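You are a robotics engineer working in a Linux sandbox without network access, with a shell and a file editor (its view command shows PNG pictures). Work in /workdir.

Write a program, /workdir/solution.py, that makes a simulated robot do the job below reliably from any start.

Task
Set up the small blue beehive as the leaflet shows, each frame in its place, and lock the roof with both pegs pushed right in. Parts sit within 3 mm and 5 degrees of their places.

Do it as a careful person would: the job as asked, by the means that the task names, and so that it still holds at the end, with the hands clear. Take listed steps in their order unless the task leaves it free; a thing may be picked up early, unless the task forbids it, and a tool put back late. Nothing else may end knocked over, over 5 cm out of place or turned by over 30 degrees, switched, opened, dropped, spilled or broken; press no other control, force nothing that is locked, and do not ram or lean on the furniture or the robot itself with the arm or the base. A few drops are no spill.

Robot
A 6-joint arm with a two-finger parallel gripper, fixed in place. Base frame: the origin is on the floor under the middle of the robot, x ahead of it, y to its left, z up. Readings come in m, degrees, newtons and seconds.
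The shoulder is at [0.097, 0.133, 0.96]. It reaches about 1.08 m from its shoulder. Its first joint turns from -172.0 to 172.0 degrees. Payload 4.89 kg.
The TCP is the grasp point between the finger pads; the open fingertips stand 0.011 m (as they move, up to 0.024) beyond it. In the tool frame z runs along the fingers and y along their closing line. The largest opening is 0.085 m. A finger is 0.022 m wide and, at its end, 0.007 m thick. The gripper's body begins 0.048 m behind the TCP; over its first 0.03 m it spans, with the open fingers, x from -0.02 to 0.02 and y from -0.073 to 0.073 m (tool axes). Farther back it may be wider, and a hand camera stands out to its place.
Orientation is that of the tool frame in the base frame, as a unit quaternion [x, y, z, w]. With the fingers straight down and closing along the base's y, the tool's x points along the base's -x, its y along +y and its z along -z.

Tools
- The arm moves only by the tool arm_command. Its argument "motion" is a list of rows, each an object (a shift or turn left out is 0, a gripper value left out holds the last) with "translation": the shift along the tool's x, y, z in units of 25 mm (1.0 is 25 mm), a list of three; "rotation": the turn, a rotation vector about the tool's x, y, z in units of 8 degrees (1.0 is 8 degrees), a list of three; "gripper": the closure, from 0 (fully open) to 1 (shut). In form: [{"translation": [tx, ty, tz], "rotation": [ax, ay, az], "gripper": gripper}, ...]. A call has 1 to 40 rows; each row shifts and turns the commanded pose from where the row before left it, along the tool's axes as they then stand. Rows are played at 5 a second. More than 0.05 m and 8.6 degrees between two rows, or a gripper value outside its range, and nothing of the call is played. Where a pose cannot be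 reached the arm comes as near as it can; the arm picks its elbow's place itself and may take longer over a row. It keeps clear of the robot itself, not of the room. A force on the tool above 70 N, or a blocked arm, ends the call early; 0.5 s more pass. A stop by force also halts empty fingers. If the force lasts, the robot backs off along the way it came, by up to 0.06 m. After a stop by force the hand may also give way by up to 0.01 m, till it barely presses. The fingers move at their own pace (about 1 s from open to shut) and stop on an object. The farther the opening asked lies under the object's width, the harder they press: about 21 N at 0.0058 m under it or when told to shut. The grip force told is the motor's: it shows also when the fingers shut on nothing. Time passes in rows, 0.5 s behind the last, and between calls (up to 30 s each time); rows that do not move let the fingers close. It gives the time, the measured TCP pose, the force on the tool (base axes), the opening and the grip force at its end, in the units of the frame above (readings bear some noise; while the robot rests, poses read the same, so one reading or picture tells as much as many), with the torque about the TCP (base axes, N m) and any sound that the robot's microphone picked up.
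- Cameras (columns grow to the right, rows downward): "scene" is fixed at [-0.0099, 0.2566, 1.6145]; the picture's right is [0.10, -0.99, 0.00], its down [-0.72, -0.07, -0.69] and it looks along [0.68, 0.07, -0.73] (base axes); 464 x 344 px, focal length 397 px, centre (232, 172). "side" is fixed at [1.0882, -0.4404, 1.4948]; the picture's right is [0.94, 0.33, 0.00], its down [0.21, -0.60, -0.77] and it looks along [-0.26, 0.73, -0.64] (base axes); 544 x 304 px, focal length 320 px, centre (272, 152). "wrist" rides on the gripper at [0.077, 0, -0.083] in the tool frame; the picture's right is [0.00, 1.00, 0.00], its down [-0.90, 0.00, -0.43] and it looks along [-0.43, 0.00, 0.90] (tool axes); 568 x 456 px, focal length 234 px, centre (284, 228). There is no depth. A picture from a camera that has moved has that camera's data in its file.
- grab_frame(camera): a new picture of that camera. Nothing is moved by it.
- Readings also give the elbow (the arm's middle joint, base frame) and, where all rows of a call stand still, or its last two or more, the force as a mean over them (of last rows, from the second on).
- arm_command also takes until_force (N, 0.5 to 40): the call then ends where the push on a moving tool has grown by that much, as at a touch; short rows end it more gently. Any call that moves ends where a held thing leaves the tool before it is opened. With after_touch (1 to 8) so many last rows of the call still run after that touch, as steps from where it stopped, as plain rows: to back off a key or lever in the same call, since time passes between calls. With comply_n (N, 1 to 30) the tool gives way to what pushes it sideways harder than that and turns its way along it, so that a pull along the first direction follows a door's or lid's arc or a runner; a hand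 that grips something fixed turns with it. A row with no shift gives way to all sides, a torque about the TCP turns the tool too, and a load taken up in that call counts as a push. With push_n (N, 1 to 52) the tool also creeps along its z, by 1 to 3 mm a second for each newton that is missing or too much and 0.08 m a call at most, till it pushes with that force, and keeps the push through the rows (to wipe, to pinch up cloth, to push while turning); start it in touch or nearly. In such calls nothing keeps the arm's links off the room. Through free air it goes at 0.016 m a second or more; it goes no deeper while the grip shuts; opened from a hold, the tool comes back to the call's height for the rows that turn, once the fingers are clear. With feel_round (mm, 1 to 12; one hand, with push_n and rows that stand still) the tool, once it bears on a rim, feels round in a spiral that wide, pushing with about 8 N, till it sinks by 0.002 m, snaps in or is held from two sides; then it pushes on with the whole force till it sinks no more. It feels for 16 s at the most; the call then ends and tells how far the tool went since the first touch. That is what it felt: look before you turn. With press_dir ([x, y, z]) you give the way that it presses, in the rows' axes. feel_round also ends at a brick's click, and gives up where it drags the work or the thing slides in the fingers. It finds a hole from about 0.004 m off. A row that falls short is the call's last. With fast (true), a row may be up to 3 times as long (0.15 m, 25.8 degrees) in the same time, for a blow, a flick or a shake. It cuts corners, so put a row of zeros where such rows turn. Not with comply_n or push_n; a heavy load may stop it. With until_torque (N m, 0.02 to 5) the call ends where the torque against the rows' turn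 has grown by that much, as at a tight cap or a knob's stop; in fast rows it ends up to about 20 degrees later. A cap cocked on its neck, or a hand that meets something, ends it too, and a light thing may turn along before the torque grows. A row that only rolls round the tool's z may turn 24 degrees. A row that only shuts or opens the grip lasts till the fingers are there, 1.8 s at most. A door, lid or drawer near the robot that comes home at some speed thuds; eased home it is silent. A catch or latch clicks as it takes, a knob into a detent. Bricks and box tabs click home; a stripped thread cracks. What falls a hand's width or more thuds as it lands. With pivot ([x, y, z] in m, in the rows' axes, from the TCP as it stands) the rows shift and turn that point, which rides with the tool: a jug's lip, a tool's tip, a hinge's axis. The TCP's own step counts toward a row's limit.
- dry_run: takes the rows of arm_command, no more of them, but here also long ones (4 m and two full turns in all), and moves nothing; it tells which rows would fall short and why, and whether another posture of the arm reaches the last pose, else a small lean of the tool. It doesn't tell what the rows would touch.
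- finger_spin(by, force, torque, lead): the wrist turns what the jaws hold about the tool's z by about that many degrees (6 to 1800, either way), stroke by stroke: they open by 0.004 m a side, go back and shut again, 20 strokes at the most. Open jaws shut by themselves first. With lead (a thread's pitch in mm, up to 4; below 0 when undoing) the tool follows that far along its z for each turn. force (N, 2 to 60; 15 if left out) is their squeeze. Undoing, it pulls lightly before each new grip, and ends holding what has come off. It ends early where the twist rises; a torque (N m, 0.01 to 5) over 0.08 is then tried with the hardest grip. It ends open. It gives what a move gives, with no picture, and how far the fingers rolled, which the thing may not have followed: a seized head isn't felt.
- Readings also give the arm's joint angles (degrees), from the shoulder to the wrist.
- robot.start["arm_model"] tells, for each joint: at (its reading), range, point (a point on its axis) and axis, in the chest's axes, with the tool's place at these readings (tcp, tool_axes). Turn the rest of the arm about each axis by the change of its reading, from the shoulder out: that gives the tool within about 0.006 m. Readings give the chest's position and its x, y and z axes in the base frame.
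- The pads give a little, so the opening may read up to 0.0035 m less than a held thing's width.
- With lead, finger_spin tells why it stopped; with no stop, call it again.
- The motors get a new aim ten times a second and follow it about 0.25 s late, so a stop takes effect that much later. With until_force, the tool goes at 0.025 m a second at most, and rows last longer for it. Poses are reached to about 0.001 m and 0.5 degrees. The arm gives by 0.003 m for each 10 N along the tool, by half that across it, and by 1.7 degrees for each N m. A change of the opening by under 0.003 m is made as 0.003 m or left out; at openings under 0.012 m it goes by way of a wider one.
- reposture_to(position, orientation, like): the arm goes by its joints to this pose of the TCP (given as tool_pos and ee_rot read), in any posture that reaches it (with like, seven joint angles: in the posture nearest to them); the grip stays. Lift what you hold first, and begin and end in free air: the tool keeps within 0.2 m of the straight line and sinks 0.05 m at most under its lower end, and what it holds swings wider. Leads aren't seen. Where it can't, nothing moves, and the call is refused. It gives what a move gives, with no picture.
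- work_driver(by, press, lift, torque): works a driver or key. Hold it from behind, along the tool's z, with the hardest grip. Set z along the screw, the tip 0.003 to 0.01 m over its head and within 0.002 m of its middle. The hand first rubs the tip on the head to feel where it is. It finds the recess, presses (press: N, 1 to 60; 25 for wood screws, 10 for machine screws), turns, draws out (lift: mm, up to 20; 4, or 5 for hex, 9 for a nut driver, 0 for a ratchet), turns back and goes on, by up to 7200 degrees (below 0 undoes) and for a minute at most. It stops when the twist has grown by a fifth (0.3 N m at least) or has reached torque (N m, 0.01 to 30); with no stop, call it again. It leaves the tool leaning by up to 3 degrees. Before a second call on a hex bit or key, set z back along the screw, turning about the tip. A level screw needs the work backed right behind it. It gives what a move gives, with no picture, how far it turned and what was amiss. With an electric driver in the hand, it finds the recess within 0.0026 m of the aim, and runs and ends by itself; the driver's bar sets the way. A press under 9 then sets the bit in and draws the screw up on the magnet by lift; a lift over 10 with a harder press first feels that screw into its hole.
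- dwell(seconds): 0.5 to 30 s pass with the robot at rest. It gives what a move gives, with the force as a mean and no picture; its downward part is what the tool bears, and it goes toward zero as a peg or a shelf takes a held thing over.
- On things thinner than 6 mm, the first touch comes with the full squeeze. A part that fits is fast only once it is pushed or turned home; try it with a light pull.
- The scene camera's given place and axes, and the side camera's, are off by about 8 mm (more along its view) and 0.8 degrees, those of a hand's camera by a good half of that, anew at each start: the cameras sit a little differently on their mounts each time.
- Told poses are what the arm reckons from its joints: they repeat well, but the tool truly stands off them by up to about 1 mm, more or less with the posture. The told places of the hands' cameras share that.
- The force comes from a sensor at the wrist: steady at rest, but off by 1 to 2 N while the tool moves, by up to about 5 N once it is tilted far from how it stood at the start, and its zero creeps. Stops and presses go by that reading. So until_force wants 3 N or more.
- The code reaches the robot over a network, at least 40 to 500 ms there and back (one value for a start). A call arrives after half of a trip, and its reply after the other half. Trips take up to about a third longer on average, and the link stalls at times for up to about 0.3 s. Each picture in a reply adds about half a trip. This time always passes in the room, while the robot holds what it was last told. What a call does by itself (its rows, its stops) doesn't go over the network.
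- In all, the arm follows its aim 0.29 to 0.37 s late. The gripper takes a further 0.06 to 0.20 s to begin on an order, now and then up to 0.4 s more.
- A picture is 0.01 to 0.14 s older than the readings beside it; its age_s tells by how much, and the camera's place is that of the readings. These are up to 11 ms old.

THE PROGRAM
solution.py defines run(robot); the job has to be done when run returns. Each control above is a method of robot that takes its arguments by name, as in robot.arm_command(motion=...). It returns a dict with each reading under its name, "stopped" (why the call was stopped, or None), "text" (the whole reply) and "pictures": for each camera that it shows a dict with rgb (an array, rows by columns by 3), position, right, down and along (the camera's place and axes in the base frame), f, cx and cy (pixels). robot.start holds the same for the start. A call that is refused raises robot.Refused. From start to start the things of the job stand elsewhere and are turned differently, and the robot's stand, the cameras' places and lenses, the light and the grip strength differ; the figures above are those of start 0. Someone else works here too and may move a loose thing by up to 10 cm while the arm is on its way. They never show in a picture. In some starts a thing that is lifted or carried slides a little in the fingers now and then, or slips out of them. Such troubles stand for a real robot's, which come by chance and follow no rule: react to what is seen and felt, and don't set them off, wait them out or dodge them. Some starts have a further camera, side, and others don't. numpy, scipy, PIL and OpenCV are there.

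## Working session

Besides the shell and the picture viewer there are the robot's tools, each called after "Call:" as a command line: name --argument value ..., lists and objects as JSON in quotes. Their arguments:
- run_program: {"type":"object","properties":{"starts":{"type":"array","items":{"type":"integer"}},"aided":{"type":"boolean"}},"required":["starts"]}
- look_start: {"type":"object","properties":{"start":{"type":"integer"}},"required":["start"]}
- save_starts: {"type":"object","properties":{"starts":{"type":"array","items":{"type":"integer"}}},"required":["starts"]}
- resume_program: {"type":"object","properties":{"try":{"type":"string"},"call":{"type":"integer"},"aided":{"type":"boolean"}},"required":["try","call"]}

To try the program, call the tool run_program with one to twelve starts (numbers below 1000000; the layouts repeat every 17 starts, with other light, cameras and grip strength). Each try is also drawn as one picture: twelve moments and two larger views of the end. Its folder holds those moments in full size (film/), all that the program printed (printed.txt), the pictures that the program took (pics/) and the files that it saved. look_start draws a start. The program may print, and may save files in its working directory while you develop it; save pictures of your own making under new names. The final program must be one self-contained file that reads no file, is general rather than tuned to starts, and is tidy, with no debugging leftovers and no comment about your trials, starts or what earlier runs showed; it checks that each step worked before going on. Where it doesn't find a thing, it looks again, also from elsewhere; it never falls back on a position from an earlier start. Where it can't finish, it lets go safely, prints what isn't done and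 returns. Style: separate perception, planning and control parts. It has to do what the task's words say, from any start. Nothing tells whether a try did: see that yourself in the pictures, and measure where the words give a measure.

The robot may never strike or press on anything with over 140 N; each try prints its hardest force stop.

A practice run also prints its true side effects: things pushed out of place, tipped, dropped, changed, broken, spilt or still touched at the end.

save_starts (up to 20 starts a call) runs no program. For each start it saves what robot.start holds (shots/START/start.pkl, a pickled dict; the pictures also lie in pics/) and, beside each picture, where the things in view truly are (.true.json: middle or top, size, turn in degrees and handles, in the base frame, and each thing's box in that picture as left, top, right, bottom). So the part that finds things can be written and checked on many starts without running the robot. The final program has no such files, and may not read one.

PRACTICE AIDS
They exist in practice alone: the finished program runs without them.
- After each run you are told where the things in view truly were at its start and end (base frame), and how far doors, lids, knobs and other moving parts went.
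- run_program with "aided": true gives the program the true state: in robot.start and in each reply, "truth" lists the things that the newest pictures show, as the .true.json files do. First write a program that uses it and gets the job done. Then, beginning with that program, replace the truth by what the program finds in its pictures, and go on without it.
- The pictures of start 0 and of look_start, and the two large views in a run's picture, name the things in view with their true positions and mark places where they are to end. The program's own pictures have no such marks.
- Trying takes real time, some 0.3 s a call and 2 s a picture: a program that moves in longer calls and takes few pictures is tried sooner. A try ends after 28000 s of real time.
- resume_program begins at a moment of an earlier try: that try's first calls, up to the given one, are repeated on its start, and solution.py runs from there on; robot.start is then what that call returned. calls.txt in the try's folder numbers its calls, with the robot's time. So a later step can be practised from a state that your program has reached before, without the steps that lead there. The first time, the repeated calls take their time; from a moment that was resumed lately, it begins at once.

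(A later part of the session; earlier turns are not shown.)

```bash
cd /workdir && ls && wc -l src/*.py && cat src/a_geometry.py src/b_shapes.py
```

```text
base_explore.py
cal10.pkl
cap1.py
capture_base.py
dev.py
fake.py
lay.py
m0.py
m1.py
m2.py
m3.py
m4.py
m5.py
m6.py
old_b.py
pics
runs
shots
solution.py
src
start0
t.py
tools.py
v
  267 src/a_geometry.py
  152 src/b_shapes.py
  297 src/c_vision.py
  150 src/d_detect.py
   86 src/e_kinematics.py
  140 src/f_clearance.py
   73 src/h_control.py
 1165 total
"""Sets up the small beehive as its leaflet shows and locks the roof with two pegs.

Parts of the program:
  geometry    poses and convex solids
  shapes      the measures of the kit's parts and of the hand
  perception  finds the parts in pictures and fits their shapes to the edges seen
  planning    reach, clearance, and the choice of grips and viewpoints
  control     arm and gripper moves, each checked against the readings
  job         the leaflet's steps, in their order

Lengths are in metres, angles in degrees, and poses are 4 x 4 matrices.
"""
import functools
import itertools

import cv2
import numpy as np
from scipy.optimize import least_squares
from scipy.spatial import ConvexHull, cKDTree
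from scipy.spatial.transform import Rotation

# ======================================================================================
# Geometry
# ======================================================================================

MM = 0.001
X, Y, Z = np.eye(3)


def unit(v):
    v = np.asarray(v, float)
    return v / np.maximum(np.linalg.norm(v, axis=-1, keepdims=True), 1e-12)


def pose(position=(0, 0, 0), rotation=None):
    out = np.eye(4)
    out[:3, 3] = position
    if rotation is not None:
        out[:3, :3] = rotation
    return out


def shift(x=0.0, y=0.0, z=0.0):
    return pose((x, y, z))


def turn(axis, degrees):
    return pose(rotation=Rotation.from_rotvec(np.radians(degrees) * np.asarray(axis, float)).as_matrix())


def flat_pose(x, y, z, yaw):
    return shift(x, y, z) @ turn(Z, yaw)


def inverse(t):
    return pose(-t[:3, :3].T @ t[:3, 3], t[:3, :3].T)


def apply(t, points):
    return np.asarray(points, float) @ t[:3, :3].T + t[:3, 3]


def twist(six):
    """The pose for a shift (m) and a rotation vector (radians)."""
    return pose(six[:3], Rotation.from_rotvec(six[3:]).as_matrix())


def untwist(t):
    return np.concatenate([t[:3, 3], Rotation.from_matrix(t[:3, :3]).as_rotvec()])


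def yaw_of(t):
    return np.degrees(np.arctan2(t[1, 0], t[0, 0]))


def wrap(degrees):
    return (degrees + 180.0) % 360.0 - 180.0


def gap(a, b):
    """Distance and angle between two poses."""
    d = untwist(inverse(a) @ b)
    return np.linalg.norm(d[:3]), np.degrees(np.linalg.norm(d[3:]))


def blend(a, b, share):
    """The pose a share of the way from a to b, by a straight shift and an even turn."""
    spin = Rotation.from_matrix(a[:3, :3].T @ b[:3, :3]).as_rotvec()
    return pose(a[:3, 3] + share * (b[:3, 3] - a[:3, 3]),
                a[:3, :3] @ Rotation.from_rotvec(share * spin).as_matrix())


def tool_pose(reply):
    return pose(reply["tool_pos"], Rotation.from_quat(reply["ee_rot"]).as_matrix())


def camera_pose(picture):
    u, _, vt = np.linalg.svd(np.column_stack([picture["right"], picture["down"], picture["along"]]))
    return pose(picture["position"], u @ vt)


class Solid:
    """A convex body, kept as its corners and as the planes that bound it."""

    def __init__(self, corners):
        self.corners = np.asarray(corners, float)
        hull = ConvexHull(self.corners)
        self.planes = hull.equations[np.unique(np.round(hull.equations, 6), axis=0, return_index=True)[1]]
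        self.triangles = self.corners[hull.simplices]
        self.middle = self.corners.mean(0)
        self.radius = np.linalg.norm(self.corners - self.middle, axis=1).max()

    def hides(self, eye, points, margin):
        """Which of the points lie behind the solid, grown by the margin, as seen from the eye."""
        start = self.planes[:, :3] @ eye + self.planes[:, 3] - margin
        rate = (points - eye) @ self.planes[:, :3].T
        rate[np.abs(rate) < 1e-12] = 1e-12
        cross = -start / rate
        enter = np.where(rate < 0, cross, 0.0).max(1)
        leave = np.where(rate > 0, cross, 1.0).min(1)
        return np.maximum(enter, 0.0) < np.minimum(leave, 1.0)

    def distance(self, points):
        """A lower bound of each point's distance from the solid; below zero inside it."""
        return (self.planes[:, :3] @ points.T + self.planes[:, 3:]).max(0)

    def surface(self, spacing):
        """The corners, and points all over the faces about this far apart."""
        points = [self.corners]
        for a, b, c in self.triangles:
            count = int(np.ceil(2 * np.linalg.norm([a - b, b - c, c - a], axis=1).max() / spacing))
            i, j = np.triu_indices(count + 1)
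            points.append(a + np.outer(i / count, b - a) + np.outer(1 - j / count, c - a))
        points = np.vstack(points)
        cells = np.unique(np.floor(points / spacing).astype(int), axis=0, return_index=True)[1]
        return points[np.union1d(cells, np.arange(len(self.corners)))]


def box(xs, ys, zs):
    """A solid box from its limits in millimetres."""
    return Solid(MM * np.array(list(itertools.product(xs, ys, zs)), float))


class Shape:
    """A rigid part as the camera meets it: points along its edges and the solids that hide things.

    All measures are given in millimetres, in the part's own frame.
    """

    CONVEX, CONCAVE, SMOOTH = range(3)

    def __init__(self, spacing):
        self.spacing = spacing
        self.solids = []
        self.rows = []
        self.tags = []

    def edge(self, a, b, normal, other, kind=CONVEX, tag=""):
        """A straight edge between the faces with these two outward normals."""
        a, b = np.array(a, float), np.array(b, float)
        length = np.linalg.norm(b - a)
        count = max(1, int(round(length / self.spacing)))
        for share in (np.arange(count) + 0.5) / count:
            self.rows.append([*(MM * (a + share * (b - a))), *unit(b - a), *unit(normal), *unit(other),
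                              kind, len(self.tags)])
        self.tags.append(tag)

    def outline(self, corners, normal, tag=""):
        """The closed outline of a mark or a hole on a face."""
        for a, b in zip(corners, np.roll(corners, -1, 0)):
            self.edge(a, b, normal, normal, tag=tag)

    def ring(self, centre, axis, radius, solid_side=False, tag=""):
        """A round edge on the face that the axis stands on."""
        axis = np.array(axis, float)
        u = unit(np.cross(axis, X if abs(axis[0]) < 0.9 else Y))
        v = np.cross(axis, u)
        count = max(24, int(2 * np.pi * radius / self.spacing))
        for angle in np.arange(count) * 2 * np.pi / count:
            out = np.cos(angle) * u + np.sin(angle) * v
            self.rows.append([*(MM * (np.array(centre) + radius * out)), *np.cross(axis, out), *axis,
                              *(out if solid_side else axis), self.CONVEX, len(self.tags)])
        self.tags.append(tag)

    def block(self, xs, ys, zs, skip=(), tag="", inset=0.0):
        """A box with its edges, but for those of the faces named in skip, such as "-z".

        The inset is the radius of rounded edges; they are then taken at the middle of the rounding.
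        """
        limits = np.array([xs, ys, zs], float)
        self.solids.append(box(*(limits + 0.3 * inset * np.array([1, -1]))))
        for along in range(3):
            i, j = (along + 1) % 3, (along + 2) % 3
            for si, sj in itertools.product((0, 1), repeat=2):
                if "-+"[si] + "xyz"[i] in skip or "-+"[sj] + "xyz"[j] in skip:
                    continue
                ni, nj = np.eye(3)[i] * (2 * si - 1), np.eye(3)[j] * (2 * sj - 1)
                ends = np.zeros((2, 3))
                ends[:, along] = limits[along] + inset * np.array([1, -1])
                ends[:, i], ends[:, j] = limits[i, si], limits[j, sj]
                self.edge(*(ends - 0.3 * inset * (ni + nj)), ni, nj, tag=tag)

    def rod(self, a, b, radius, ends, tag=""):
        """A cylinder from a to b with its contours; ends gives the radius of each end's round edge, if it shows."""
        a, b = np.array(a, float), np.array(b, float)
        axis = unit(b - a)
        u = unit(np.cross(axis, X if abs(axis[0]) < 0.9 else Y))
        v = np.cross(axis, u)

        def out(angle):
            return np.cos(angle) * u + np.sin(angle) * v

        step = 2 * np.pi / 36
        for angle in np.arange(36) * step:
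            self.edge(a + radius * out(angle), b + radius * out(angle),
                      out(angle - step / 2), out(angle + step / 2), self.SMOOTH, tag)
        for end, sign, end_radius in zip((a, b), (-1, 1), ends):
            if end_radius:
                self.ring(end, sign * axis, end_radius, True, tag)
        self.solids.append(Solid([MM * (end + radius * out(angle)) for end in (a, b)
                                  for angle in np.arange(12) * np.pi / 6]))

    def finish(self):
        table = np.array(self.rows).reshape(-1, 14)
        self.points, self.tangents, self.normals, self.others = np.split(table[:, :12], 4, axis=1)
        self.kinds, self.edges = table[:, 12].astype(int), table[:, 13].astype(int)
        self.point_tags = np.array(self.tags)[self.edges]
        self.corners = np.vstack([solid.corners for solid in self.solids])
        self.middle = (self.corners.min(0) + self.corners.max(0)) / 2
        self.radius = np.linalg.norm(self.corners - self.middle, axis=1).max()
        return self

    def only(self, *tags):
        """The same part with only the edges that bear these tags."""
        part = Shape(self.spacing)
        part.solids, part.tags = self.solids, self.tags
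        part.rows = [row for row in self.rows if self.tags[row[-1]] in tags]
        return part.finish()

    def surface(self):
        return np.vstack([solid.surface(2.5 * self.spacing * MM) for solid in self.solids])

    def facing(self, eye):
        """Which edge points are turned towards an eye given in the part's frame."""
        sight = unit(eye - self.points)
        one = np.einsum("ij,ij->i", sight, self.normals)
        two = np.einsum("ij,ij->i", sight, self.others)
        return np.select([self.kinds == self.CONVEX, self.kinds == self.CONCAVE],
                         [np.maximum(one, two) > 0.05, np.minimum(one, two) > 0.05], one * two <= 0)


def hidden(eye, points, bodies, margin=-0.25 * MM):
    """Which points are hidden from the eye by any of the bodies, each a list of solids with a pose."""
    out = np.zeros(len(points), bool)
    if len(points) == 0:
        return out
    for solids, at in bodies:
        back = inverse(at)
        local_eye, local = apply(back, eye), apply(back, points)
        rays = unit(local - local_eye)
        for solid in solids:
            to_middle = solid.middle - local_eye
            near = ~out & (to_middle @ to_middle - (rays @ to_middle) ** 2 < (solid.radius + abs(margin)) ** 2)
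            if near.any():
                out[near] = solid.hides(local_eye, local[near], margin)
    return out
# ======================================================================================
# Shapes
# ======================================================================================

def rectangle(x, y, z, middle=0.0):
    return np.array([(middle - x, -y, z), (middle + x, -y, z), (middle + x, y, z), (middle - x, y, z)], float)


def hive_shape():
    """Origin under the middle of the rim; x to the right and y to the back, as seen from the entrance."""
    shape = Shape(3)
    for side in (-1, 1):
        shape.solids += [box((side * 90, side * 102), (-67, 67), (12, 116)),
                         box((-102, 102), (side * 61, side * 67), (12, 116)),
                         box((-102, 102), (side * 55, side * 67), (12, 98))]
        shape.edge((-102, side * 67, 116), (102, side * 67, 116), Z, side * Y, tag="rim")
        shape.edge((side * 102, -67, 116), (side * 102, 67, 116), Z, side * X, tag="rim")
        shape.edge((-90, side * 61, 116), (90, side * 61, 116), Z, -side * Y, tag="inside")
        shape.edge((side * 90, -61, 116), (side * 90, 61, 116), Z, -side * X, tag="inside")
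        shape.edge((-82, side * 55, 98), (82, side * 55, 98), Z, -side * Y, tag="inside")
        for end in (-1, 1):
            shape.edge((side * 102, end * 67, 12), (side * 102, end * 67, 116), side * X, end * Y, tag="corner")
            for x in (12, 24, 48, 60):
                shape.edge((side * x, end * 55, 98), (side * x, end * 55, 103), -end * Y, -end * Y, tag="inside")
        shape.edge((side * 33, -67, 12), (side * 102, -67, 12), -Y, Z, Shape.CONCAVE, "foot")
        shape.ring((side * 54, -67, 86), -Y, 4.5, tag="hole")
        shape.solids += [box((side * 25.3, side * 32), (-80, -67), (12, 40)),
                         box((side * 19, side * 32), (-80, -77), (12, 40))]
        shape.edge((side * 32, -80, 12), (side * 32, -80, 39.5), -Y, side * X, tag="guide")
        shape.edge((side * 19, -80, 12), (side * 19, -80, 39.5), -Y, -side * X, tag="guide")
        shape.edge((side * 32, -80, 40), (side * 32, -67, 40), Z, side * X, tag="guide")
        shape.edge((side * 19, -80, 12), (side * 32, -80, 12), -Y, Z, Shape.CONCAVE, "guide")
        shape.block(sorted((side * 102, side * 118)), (-50, 50), (56, 68), skip=("+-"[side > 0] + "x",), tag="wood")
    shape.block((-102, 102), (-100, 67), (0, 12), skip=("+y", "-z"), tag="wood")
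    return shape.finish()


def frame_shape(kind):
    """Origin in the middle of the top; y along the top bar."""
    shape = Shape(3)
    if kind == "feeder":
        shape.block((-11, 11), (-60, 60), (-12, 0), skip=("-z",), tag="bar")
        shape.block((-11, 11), (-48, 48), (-85, -12), skip=("+z",), tag="body")
        shape.outline(rectangle(8, 45, -1), Z, "mark")
    else:
        shape.block((-11, 11), (-60, 60), (-12, 0), tag="bar")
        shape.block((-9, 9), (-48, 48), (-85, -12), skip=("+z",), tag="body")
    if kind == "honey":
        shape.outline(rectangle(7, 35, 0), Z, "mark")
    return shape.finish()


def rack_shape():
    """The rack that the frames come in. Origin under its middle; x along the row of frames."""
    shape = Shape(4)
    for side in (-1, 1):
        shape.block((-115, 115), sorted((side * 55, side * 67)), (0, 85), skip=("-z",))
        shape.solids.append(box((-75, 75), (side * 55, side * 67), (85, 90)))
    return shape.finish()


def board_shape():
    """The board that the kit is laid out on. Origin in the middle of its top."""
    shape = Shape(8)
    shape.block((-420, 420), (-165, 165), (-12, 0), skip=("-z",))
    return shape.finish()


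def gate_shape():
    shape = Shape(2)
    shape.block((-24, 24), (-4, 4), (0, 52), skip=("-z",))
    return shape.finish()


def holder_shape():
    """The stand that the gate comes in, in the gate's frame. It also has a socket for the queen cage."""
    shape = Shape(3)
    shape.block((-29, 71), (-26, 26), (0, 22), skip=("-z", "+x"))
    shape.block((71, 106), (-26, 26), (0, 40), skip=("-z",))
    shape.outline(rectangle(6, 16.2, 40, 89), Z, "socket")
    return shape.finish()


def crown_shape():
    shape = Shape(2.5)
    shape.block((-102, 102), (-67, 67), (5, 11), skip=("-z",), tag="board")
    shape.outline(rectangle(6, 16, 11, -18), Z, "slot")
    shape.ring((72, 0, 11), Z, 10.5, tag="hole")
    shape.rod((23, 0, 17.5), (23, 0, 28.5), 10, (9.7, 9.7), "knob")
    shape.solids += [box((17, 29), (-6, 6), (11, 18)), box((-89, 89), (-60, 60), (0, 5))]
    return shape.finish()


def cork_shape():
    shape = Shape(2)
    shape.rod((0, 0, 9), (0, 0, 23), 14, (13.8, 13), "head")
    shape.rod((0, 0, 0), (0, 0, 9), 9.3, (8.5, None), "stub")
    return shape.finish()


def cage_shape():
    shape = Shape(2)
    shape.block((-8, 8), (-18, 18), (42, 54), tag="head", inset=0.8)
    shape.block((-5, 5), (-15, 15), (0, 42), skip=("+z",), tag="body")
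    return shape.finish()


def peg_shape():
    """Origin on the axis, where the pin leaves the head; y along the pin."""
    shape = Shape(1.5)
    shape.block((-8, 8), (-24, 0), (-8, 8), tag="head", inset=1.5)
    shape.rod((0, 0, 0), (0, 18, 0), 3.7, (None, None), "pin")
    shape.ring((0, 21, 0), Y, 2, True, "pin")
    shape.solids.append(box((-2, 2), (18, 21), (-2, 2)))
    return shape.finish()


def roof_shape():
    shape = Shape(4)
    shape.block((-109.5, 109.5), (-74.5, 74.5), (0, 78), skip=("+z",), tag="wall")
    shape.solids.append(Solid(MM * np.array([(x, y, z) for x in (-114, 114)
                                             for y, z in ((-81, 78), (81, 78), (0, 100))])))
    for side in (-1, 1):
        slope = (0, side * 22, 81)
        shape.edge((-114, side * 81, 78), (114, side * 81, 78), slope, -Z, tag="top")
        for end in (-1, 1):
            shape.edge((end * 114, side * 81, 78), (end * 114, 0, 100), slope, end * X, tag="top")
        shape.ring((side * 54, -74.5, 12), -Y, 4.5, tag="front")
    shape.ring((0, -74.5, 50), -Y, 18, tag="front")
    shape.block((-50, 50), (-7, 7), (98, 118), tag="handle", inset=1.5)
    return shape.finish()


def fingertip(opening):
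    """How far the fingertips stand beyond the TCP."""
    return -0.0329 + np.sqrt(0.0571 ** 2 - (opening / 2 - 0.006) ** 2)


@functools.cache
def hand_solids(millimetres):
    """The gripper at an opening, in the tool frame: pad, bracket and two links for each finger, then the palm."""
    half, tip = millimetres / 2, fingertip(millimetres * MM) / MM
    solids = []
    for side in (-1, 1):
        for corners in (
                [(11, half, tip), (11, half + 7, tip), (11, half, tip - 38), (11, half + 7, tip - 38)],
                [(7.5, half + 7, tip - 5), (7.5, half + 14, tip - 7), (7.5, half + 7, tip - 45), (7.5, half + 15, tip - 45)],
                [(20, half + 2, tip - 46), (20, half + 7, tip - 41), (20, half + 14, tip - 45), (20, 5, -80), (20, 20, -84)],
                [(14, half + 7, tip - 45), (14, half + 25, tip - 44), (14, half + 31, tip - 52), (14, 20, -88),
                 (14, 56 + 0.4 * half, -88)]):
            solids.append(Solid(MM * np.array([(sign * x, side * y, z) for x, y, z in corners for sign in (-1, 1)])))
    return solids + [box((-30, 30), (-22, 22), (-90, -62))]
```

```bash
cd /workdir && cat src/c_vision.py src/d_detect.py
```

```text
# ======================================================================================
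# Perception: pictures, and shapes fitted to their edges
# ======================================================================================

DIRECTIONS = 12


class View:
    """One picture with its camera. A hand camera's view also knows the tool's pose and opening."""

    def __init__(self, picture, tool=None, opening=None):
        self.rgb = np.ascontiguousarray(picture["rgb"][..., :3]).astype(np.uint8)
        self.height, self.width = self.rgb.shape[:2]
        self.focal = float(picture["f"])
        self.centre = np.array([picture["cx"], picture["cy"]], float) - 0.5
        self.told = self.camera = camera_pose(picture)
        self.tool, self.opening = tool, opening
        red, green, blue = np.moveaxis(self.rgb.astype(np.float32), 2, 0)
        channels = np.dstack([(red + green + blue) / 3, 1.1 * (red - green), 0.9 * ((red + green) / 2 - blue)])
        self.signal = cv2.GaussianBlur(channels, (0, 0), 0.7)
        self.edge_maps = {}

    @property
    def eye(self):
        return self.camera[:3, 3]

    def project(self, points):
        """Pixels of points in the base frame, and whether each lies inside the picture."""
        local = apply(inverse(self.camera), points)
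        pixels = self.centre + self.focal * local[..., :2] / np.maximum(local[..., 2:], 1e-3)
        inside = ((local[..., 2] > 0.01) & (pixels >= 3).all(-1)
                  & (pixels[..., 0] <= self.width - 4) & (pixels[..., 1] <= self.height - 4))
        return pixels, inside

    def on_level(self, pixels, height):
        """Where the rays through these pixels meet a level plane."""
        flat = (np.asarray(pixels, float) - self.centre) / self.focal
        rays = np.concatenate([flat, np.ones_like(flat[..., :1])], -1) @ self.camera[:3, :3].T
        return self.eye + rays * ((height - self.eye[2]) / np.minimum(rays[..., 2:], -1e-3))

    def open_sight(self):
        """A picture that is 1 where the room shows, and 0 at its own border and where the hand is in the way."""
        mask = np.zeros((self.height, self.width), np.uint8)
        mask[3:-3, 3:-3] = 1
        for solid in hand_solids(round(self.opening / MM)) if self.tool is not None else ():
            cv2.fillConvexPoly(mask, cv2.convexHull(np.rint(self.project(apply(self.tool, solid.corners))[0])
                                                    .astype(np.int32)), 0)
        return cv2.erode(mask, np.ones((7, 7), np.uint8)).astype(np.float32)

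    def sees(self, points, bodies=()):
        """Which points are in the picture, with neither the hand nor one of the bodies before them."""
        seen = self.project(points)[1]
        if self.tool is not None:
            seen[seen] = ~hidden(self.eye, points[seen], [(hand_solids(round(self.opening / MM)), self.tool)], 1 * MM)
        seen[seen] = ~hidden(self.eye, points[seen], bodies)
        return seen

    def edge_map(self, slack):
        if slack not in self.edge_maps:
            self.edge_maps[slack] = edge_layers(edge_field(self.signal), slack)
        return self.edge_maps[slack]


def edge_field(signal):
    """The edges in a picture as complex numbers: the size tells how clear one is, the angle is twice its normal's.

    Only thin, well aligned edges count, so that wood grain and soft shadows do not.
    """
    fine = signal - cv2.GaussianBlur(signal, (0, 0), 3.0)
    dx, dy = cv2.Sobel(fine, -1, 1, 0, scale=0.25), cv2.Sobel(fine, -1, 0, 1, scale=0.25)
    real, imaginary = (cv2.GaussianBlur(cv2.transform(part, np.ones((1, 3))), (0, 0), 1.0)
                       for part in (dx * dx - dy * dy, 2 * dx * dy))
    energy = np.hypot(real, imaginary)
    floor = 2.0 * np.sqrt(np.median(energy[::3, ::3])) + 0.02 * cv2.blur(signal[..., 0], (5, 5)) + 0.5
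    return (real + 1j * imaginary) / (energy + floor ** 2)


def edge_layers(field, slack):
    """For each of a fan of directions, how clear an edge of that direction runs within some pixels of each pixel."""
    clear = np.abs(field) + 1e-6
    disc = cv2.getStructuringElement(cv2.MORPH_ELLIPSE, (2 * slack + 1, 2 * slack + 1))
    layers = []
    for angle in np.arange(DIRECTIONS) * 2 * np.pi / DIRECTIONS:
        aligned = 0.5 + (field.real * float(np.cos(angle)) + field.imag * float(np.sin(angle))) / (2 * clear)
        layer = (255 * clear * np.square(np.square(aligned))).astype(np.uint8)
        layers.append(cv2.GaussianBlur(cv2.dilate(layer, disc), (0, 0), 0.5 + 0.5 * slack) if slack else layer)
    return np.stack(layers)


def layer_of(normals):
    return np.rint(np.arctan2(normals[:, 1], normals[:, 0]) * DIRECTIONS / np.pi).astype(int) % DIRECTIONS


def sample(image, pixels):
    """The image's values at these pixels, interpolated."""
    flat = np.asarray(pixels, np.float32).reshape(-1, 2)
    padded = np.zeros((-(-max(len(flat), 1) // 512) * 512, 2), np.float32)
    padded[:len(flat)] = flat
    values = cv2.remap(image, padded.reshape(-1, 512, 2), None, cv2.INTER_LINEAR, borderMode=cv2.BORDER_REPLICATE)
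    return values.reshape(len(padded), -1)[:len(flat)].reshape(np.shape(pixels)[:-1] + image.shape[2:])


def edge_points(view, shape, at, bodies=()):
    """The shape's edge points that the view shows: their numbers, pixels and normals in the picture."""
    index = np.flatnonzero(shape.facing(apply(inverse(at), view.eye)))
    index = index[view.sees(apply(at, shape.points[index]), [(shape.solids, at), *bodies])]
    pixels = view.project(apply(at, shape.points[index]))[0]
    ahead = view.project(apply(at, shape.points[index] + 0.2 * MM * shape.tangents[index]))[0]
    along = unit(ahead - pixels)
    return index, pixels, np.column_stack([-along[:, 1], along[:, 0]])


def crowded(pixels, normals, edges):
    """Points that have another edge running so close beside them that the two would blur into one."""
    out = np.zeros(len(pixels), bool)
    if len(pixels) > 1:
        i, j = cKDTree(pixels).query_pairs(4.0, output_type="ndarray").T
        apart = np.abs(np.einsum("ij,ij->i", pixels[i] - pixels[j], normals[i]))
        close = ((edges[i] != edges[j]) & (np.abs(np.einsum("ij,ij->i", normals[i], normals[j])) > 0.95)
                 & (apart > 0.6) & (apart < 2.5))
        out[i[close]] = out[j[close]] = True
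    return out


def nearest_edges(view, pixels, normals, edges, reach):
    """For each point, how far along its normal the picture's edge lies, and how clear that edge is (0 to 1)."""
    steps = np.arange(-np.ceil(reach) - 1.5, np.ceil(reach) + 1.75, 0.5)
    along = np.column_stack([normals[:, 1], -normals[:, 0]])
    line = pixels[:, None] + steps[None, :, None] * normals[:, None]
    profile = sum(sample(view.signal, line + side * along[:, None]) for side in (-1.0, 0.0, 1.0)) / 3
    slope = profile[:, 4:] - profile[:, :-4]
    pooled, count = slope.copy(), np.ones(len(pixels))
    joined = (edges[1:] == edges[:-1]) & (np.linalg.norm(np.diff(pixels, axis=0), axis=1) < 12)
    pooled[1:][joined] += slope[:-1][joined]
    pooled[:-1][joined] += slope[1:][joined]
    count[1:] += joined
    count[:-1] += joined
    strength = np.linalg.norm(pooled, axis=2) / count[:, None]
    before, here, after = strength[:, :-2], strength[:, 1:-1], strength[:, 2:]
    offsets = steps[3:-3] + 0.25 * (before - after) / np.minimum(before - 2 * here + after, -1e-6)
    floor = 4.0 + 0.04 * profile[:, :, 0].mean(1, keepdims=True)
    clear = here ** 2 / (here ** 2 + floor ** 2)
    peaks = (here >= before) & (here > after)
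    merit = np.where(peaks, clear * np.sqrt(here) * np.exp(-0.5 * (offsets / (0.7 * reach)) ** 2), 0.0)
    best = (np.arange(len(pixels)), merit.argmax(1))
    found = merit[best] > 0
    return np.where(found, offsets[best], 0.0), np.where(found, clear[best], 0.0)


def motion_terms(view, points, normals):
    """How the points (base frame) move along their normals in the picture, per metre of shift in the base frame."""
    local = apply(inverse(view.camera), points)
    scale = view.focal / local[:, 2:]
    inward = -np.einsum("ij,ij->i", normals, local[:, :2])[:, None] / local[:, 2:]
    return scale * np.hstack([normals, inward]) @ view.camera[:3, :3].T


def twist_terms(frame, points, terms):
    """The same for a twist of the points in the given frame's own axes."""
    local_terms = terms @ frame[:3, :3]
    return np.hstack([local_terms, np.cross(apply(inverse(frame), points), local_terms)])


def freedom(shifts, turns):
    """How far a pose may be off along (mm) and about (degrees) its own three axes."""
    return np.concatenate([MM * np.broadcast_to(shifts, 3), np.radians(np.broadcast_to(turns, 3))]) + 1e-7


STANDING = freedom((30, 30, 0.4), (0.1, 0.1, 20))
MOUNT_FREEDOM = freedom(5, 0.6)
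POSTURE_FREEDOM = freedom(0.3, 0.04)


class Fit:
    """A fitted pose. Support is the share of the edge points in view that found their edge."""

    def __init__(self, at, support, count, spread):
        self.at, self.support, self.count, self.spread = at, support, count, spread
        self.evidence = (support - 0.5) * count

    def good(self, support=0.5, count=20):
        return self.support >= support and self.count >= count


def fit(shape, views, at, free=STANDING, reaches=(4, 3, 2, 1.5, 1.5), bodies=(), centre=None, mount=None):
    """Moves the shape until its edges lie on those in the views.

    `free` tells how far the pose may leave `centre` (at first the pose given). If `mount` is given, a
    correction of the hand camera's told place, that is fitted too, and both are returned.
    """
    centre = at if centre is None else centre
    size = 6 if mount is None else 12 + 6 * len(views)
    spreads = free if mount is None else np.concatenate([free, MOUNT_FREEDOM] + [POSTURE_FREEDOM] * len(views))
    postures = np.zeros((len(views), 6))
    result = Fit(at, 0.0, 0, free)
    for reach in reaches:
        rows, misses, weights = [], [], []
        for k, view in enumerate(views):
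            if mount is not None:
                view.camera = view.told @ mount @ twist(postures[k])
            index, pixels, normals = edge_points(view, shape, at, bodies)
            if len(index) < 3:
                continue
            edges = shape.edges[index]
            miss, clear = nearest_edges(view, pixels, normals, edges, reach)
            points = apply(at, shape.points[index])
            terms = motion_terms(view, points, normals)
            row = np.zeros((len(index), size))
            row[:, :6] = twist_terms(at, points, terms)
            if mount is not None:
                row[:, 6:12] = row[:, 12 + 6 * k:18 + 6 * k] = -twist_terms(view.camera, points, terms)
            rows.append(row)
            misses.append(miss)
            weights.append(np.column_stack([clear, np.where(crowded(pixels, normals, edges), 0.2, 1.0)
                                            / np.sqrt(np.bincount(edges)[edges])]))
        if not rows:
            break
        rows, misses, (clear, share) = np.vstack(rows), np.concatenate(misses), np.vstack(weights).T
        state = untwist(inverse(centre) @ at)
        if mount is not None:
            state = np.concatenate([state, untwist(mount), postures.ravel()])
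        step, left = np.zeros(size), misses
        for scale in np.geomspace(reach, max(0.3 * reach, 0.45), 4):
            weight = clear * share / (1 + (left / scale) ** 2) ** 2 / 0.4 ** 2
            normal = rows.T @ (rows * weight[:, None]) + np.diag(spreads ** -2.0)
            step = np.linalg.solve(normal, rows.T @ (weight * misses) - state / spreads ** 2)
            left = misses - rows @ step
        at = at @ twist(step[:6])
        if mount is not None:
            mount = mount @ twist(step[6:12])
            postures += step[12:].reshape(-1, 6)
        result = Fit(at, float(np.mean((clear > 0.4) & (np.abs(left) < 1.0))), len(left),
                     np.sqrt(np.diag(np.linalg.inv(normal))[:6]))
    if mount is None:
        return result
    for view in views:
        view.camera = view.told @ mount
    return result, mount


def check(shape, views, at, bodies=()):
    """How well the views bear out a pose as it is."""
    return fit(shape, views, at, freedom(0.3, 0.1), (2,), bodies)


def edge_scores(shape, views, at, offsets, slack, bodies=(), most=160):
    """How well the shape's edges, as seen at one pose, match the views when moved to each of many poses near it."""
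    total, count = np.zeros(len(offsets)), 0
    for view in views:
        index, _, normals = edge_points(view, shape, at, bodies)
        if len(index) < 8:
            continue
        keep = np.linspace(0, len(index) - 1, min(most, len(index))).astype(int)
        layer = layer_of(normals[keep])
        moved = inverse(view.camera) @ at @ offsets
        local = np.einsum("kij,nj->kni", moved[:, :3, :3], shape.points[index[keep]]) + moved[:, None, :3, 3]
        pixels = np.rint(view.centre + view.focal * local[..., :2] / np.maximum(local[..., 2:], 1e-3)).astype(int)
        values = view.edge_map(slack)[layer, np.clip(pixels[..., 1], 0, view.height - 1),
                                      np.clip(pixels[..., 0], 0, view.width - 1)]
        total += values.mean(1) * len(index) / 255
        count += len(index)
    return total / max(count, 1)


def offset_grid(xs=(0,), ys=(0,), zs=(0,), turns=(0,), axis=Z):
    """All poses made of these shifts (mm) and turns (degrees) about one axis."""
    shifts = MM * np.array(list(itertools.product(xs, ys, zs)), float)
    grid = np.repeat(np.array([turn(axis, angle) for angle in turns]), len(shifts), 0)
    grid[:, :3, 3] = np.tile(shifts, (len(turns), 1))
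    return grid


def span(limit, step):
    return step * np.arange(-int(limit / step), int(limit / step) + 1)


def settle(shape, views, at, shift_mm, turn_degrees, free=STANDING, bodies=(), tries=3):
    """Searches round a rough pose of a standing part, then fits the best matches and keeps the best fit."""
    pixel = min(np.linalg.norm(view.eye - at[:3, 3]) / view.focal for view in views) / MM
    step = max(1.5 * pixel, shift_mm / 10)
    radius = np.linalg.norm(shape.points[:, :2], axis=1).max() / MM
    turn_step = min(8.0, max(np.degrees(1.5 * step / radius), turn_degrees / 10))
    slack = int(np.clip(round(0.5 * step / pixel), 1, 4))
    grid = offset_grid(span(shift_mm, step), span(shift_mm, step), turns=span(turn_degrees, turn_step))
    scores = edge_scores(shape, views, at, grid, slack, bodies)
    fits = []
    for _ in range(tries):
        best = grid[scores.argmax()]
        start = at @ best
        fits.append(fit(shape, views, start, free, (slack + 2.5, 3, 2, 1.5, 1.5), bodies))
        same = ((np.linalg.norm(grid[:, :2, 3] - best[:2, 3], axis=1) < 2.5 * step * MM)
                & (grid[:, :2, 0] @ best[:2, 0] > np.cos(np.radians(2.5 * turn_step))))
        scores[same] = -1
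        if scores.max() < 0:
            break
    return max(fits, key=lambda found: found.support)
# ======================================================================================
# Perception: finding parts
# ======================================================================================

class Chart:
    """A level rectangle of the room, drawn from the views as seen from straight above."""

    def __init__(self, views, frame, size, cell):
        self.frame, self.cell = frame, cell
        self.counts = np.rint(np.asarray(size) / cell).astype(int)
        xs, ys = (cell * (np.arange(count) - count / 2) for count in self.counts)
        points = apply(frame, np.dstack([*np.meshgrid(xs, ys), np.zeros(self.counts[::-1])]))
        self.cover = np.zeros(self.counts[::-1], np.float32)
        self.rgb = np.zeros((*self.cover.shape, 3), np.float32)
        field = np.zeros(self.cover.shape, np.complex64)
        for view in views:
            pixels = view.project(points)[0].astype(np.float32)
            steep = (view.eye[2] - frame[2, 3]) / np.linalg.norm(points - view.eye, axis=2)
            weight = (cv2.remap(view.open_sight, pixels, None, cv2.INTER_NEAREST) * np.maximum(steep, 0) ** 3
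                      * (steep > 0.45)).astype(np.float32)
            if weight.any():
                left, top, width, height = cv2.boundingRect((weight > 0).astype(np.uint8))
                part = np.s_[top:top + height, left:left + width]
                signal, rgb = (cv2.remap(image, pixels[part], None, cv2.INTER_LINEAR, borderMode=cv2.BORDER_REPLICATE)
                               for image in (view.signal, view.rgb))
                field[part] += weight[part] * edge_field(signal)
                self.rgb[part] += weight[part][..., None] * rgb
                self.cover += weight
        self.rgb /= np.maximum(self.cover, 1e-3)[..., None]
        self.layers = edge_layers(field / np.maximum(self.cover, 1e-3), 1)

    def total(self, images, offsets):
        """The mean of the images, each moved back by its offset in the chart's plane."""
        cells = np.rint(offsets[:, :2] / self.cell).astype(int)
        rows, columns = self.cover.shape
        total = np.zeros((rows, columns), np.uint16)
        for image, (x, y) in zip(images, cells):
            if abs(x) < columns and abs(y) < rows:
                total[max(-y, 0):rows - max(y, 0), max(-x, 0):columns - max(x, 0)] += \
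                    image[max(y, 0):rows + min(y, 0), max(x, 0):columns + min(x, 0)]
        return total * np.float32(1 / 255 / len(cells))

    def matches(self, face, count):
        """The best places for a part's top face in the chart, each as a score and a pose of the face."""
        likeness = (255 * face.colour(self.rgb) * (self.cover > 0)).astype(np.uint8)
        step = min(12.0, np.degrees(2.5 * self.cell / np.linalg.norm(face.points, axis=1).max()))
        yaws = np.linspace(0, face.period, int(face.period / step) + 1, endpoint=False)
        best, best_yaw = np.zeros_like(self.cover), np.zeros_like(self.cover)
        for yaw in yaws:
            turned = turn(Z, yaw)
            layers = layer_of(apply(turned, face.normals))
            score = self.total([self.layers[k] for k in layers], apply(turned, face.points))
            score *= 0.25 + 0.75 * self.total([likeness] * len(face.inside), apply(turned, face.inside))
            best_yaw[score > best] = yaw
            np.maximum(best, score, out=best)
        found = []
        for _ in range(count):
            row, column = np.unravel_index(best.argmax(), best.shape)
            place = self.cell * (np.array([column, row]) - self.counts / 2)
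            found.append((float(best[row, column]), self.frame @ flat_pose(*place, 0, best_yaw[row, column])))
            cv2.circle(best, (int(column), int(row)), int(14 * MM / self.cell), 0, -1)
        return found


class Face:
    """The level top face by which a part is found: points on its outline, and points inside that have its colour."""

    def __init__(self, shape, rest, height, period, colour, inside, tags=None):
        points = apply(rest, shape.points)
        normals = np.cross(shape.tangents @ rest[:3, :3].T, Z)
        on_face = ((np.abs(points[:, 2] - height * MM) < 2.5 * MM) & (np.linalg.norm(normals, axis=1) > 0.95)
                   & (shape.kinds == Shape.CONVEX) & np.isin(shape.point_tags, tags or shape.tags))
        chosen = np.flatnonzero(on_face)
        chosen = chosen[np.linspace(0, len(chosen) - 1, min(len(chosen), 40)).astype(int)]
        self.points, self.normals = points[chosen] * (1, 1, 0), normals[chosen]
        self.height, self.period, self.colour = height * MM, period, colour
        self.inside = MM * np.array([(x, y, 0) for x, y in inside], float)
        self.to_part = shift(z=-self.height) @ rest


def ramp(values, low, high):
    return np.clip((values - low) / (high - low), 0, 1)


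def blue(rgb):
    return ramp((rgb[..., 2] - rgb[..., 0]) / (rgb.sum(-1) + 30), 0.0, 0.05)


HIVE = hive_shape()
HIVE_BOX, HIVE_FRONT = HIVE.only("rim", "inside", "corner"), HIVE.only("guide", "hole")
RIM = Face(HIVE, np.eye(4), 116, 180, blue, [*itertools.product((-96, 96), (-50, 0, 50)),
                                             *itertools.product((-60, 0, 60), (-64, 64))], ["rim", "inside"])
LEVEL = freedom(30, (0.02, 0.02, 10))


def spot_hive(view, ceiling):
    """Rough poses of the hive in a picture of the room, best first: blue patches whose top fits the rim."""
    mask = (blue(cv2.blur(view.rgb, (3, 3)).astype(np.float32)) * view.open_sight > 0.8).astype(np.uint8)
    mask = cv2.morphologyEx(mask, cv2.MORPH_CLOSE, np.ones((5, 5), np.uint8))
    _, _, stats, middles = cv2.connectedComponentsWithStats(mask)
    areas = stats[:, cv2.CC_STAT_AREA]
    found = []
    for patch in 1 + np.argsort(-areas[1:])[:6]:
        matches = []
        for height in np.arange(ceiling - 0.4, ceiling, 0.025):
            point = view.on_level(middles[patch], height)
            size = np.sqrt(areas[patch]) * np.linalg.norm(point - view.eye) / view.focal
            if 0.08 < size < 0.3 and np.hypot(*point[:2]) < 1.15:
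                matches += Chart([view], pose(point), (0.42, 0.42), 3 * MM).matches(RIM, 1)
        found += sorted(matches, key=lambda match: -match[0])[:1]
    return [face @ RIM.to_part for score, face in sorted(found, key=lambda match: -match[0]) if score > 0.3]


def sight_hive(view, rough):
    """The pose of the hive's box from one view from above, turned as the rough pose is."""
    matches = []
    for rise in span(0.09, 0.01):
        matches += Chart([view], rough @ shift(z=RIM.height + rise), (0.44, 0.38), 2 * MM).matches(RIM, 1)
    fits = []
    for _, face in sorted(matches, key=lambda match: -match[0])[:3]:
        at = face @ RIM.to_part @ turn(Z, 0 if face[:3, 0] @ rough[:3, 0] > 0 else 180)
        fits.append(fit(HIVE_BOX, [view], at, LEVEL, (6, 5, 4, 3, 2, 1.5)))
    return max(fits, key=lambda found: found.support)


def face_entrance(views, at):
    """The hive's pose or its half turn, whichever has the entrance where the views show it."""
    return max((at, at @ turn(Z, 180)), key=lambda turned: check(HIVE_FRONT, views, turned).evidence)


def calibrate(views, at):
    """Finds the hive's pose and the hand camera's true place together, from views taken all round the hive."""
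    marks = MM * rectangle(102, 67, 116)
    search = offset_grid(span(12, 1.5), span(12, 1.5), span(12, 3), span(1, 1))
    state, sightings = np.zeros(12), []

    def misses(values):
        apart = [apply(told @ twist(values[:6]) @ seen, marks) - apply(at @ twist(values[6:]), marks)
                 for told, seen in sightings]
        return np.concatenate([np.ravel(apart) / MM, values / np.concatenate([MOUNT_FREEDOM, LEVEL])])

    for view in views:
        view.camera, expected = view.told @ twist(state[:6]), at @ twist(state[6:])
        best = search[edge_scores(HIVE_BOX, [view], expected, search, 1).argmax()]
        found = fit(HIVE_BOX, [view], expected @ best, freedom(5, 1), (4, 3, 2, 1.5, 1.5))
        if found.good(0.6):
            sightings.append((view.told, inverse(view.camera) @ found.at))
            state = least_squares(misses, state, loss="soft_l1", x_scale=0.01).x
    found, mount = fit(HIVE_BOX, views, at @ twist(state[6:]), LEVEL, (3, 3, 2), mount=twist(state[:6]))
    return fit(HIVE, views, face_entrance(views, found.at), LEVEL, (2, 1.5, 1.5), mount=mount)
```

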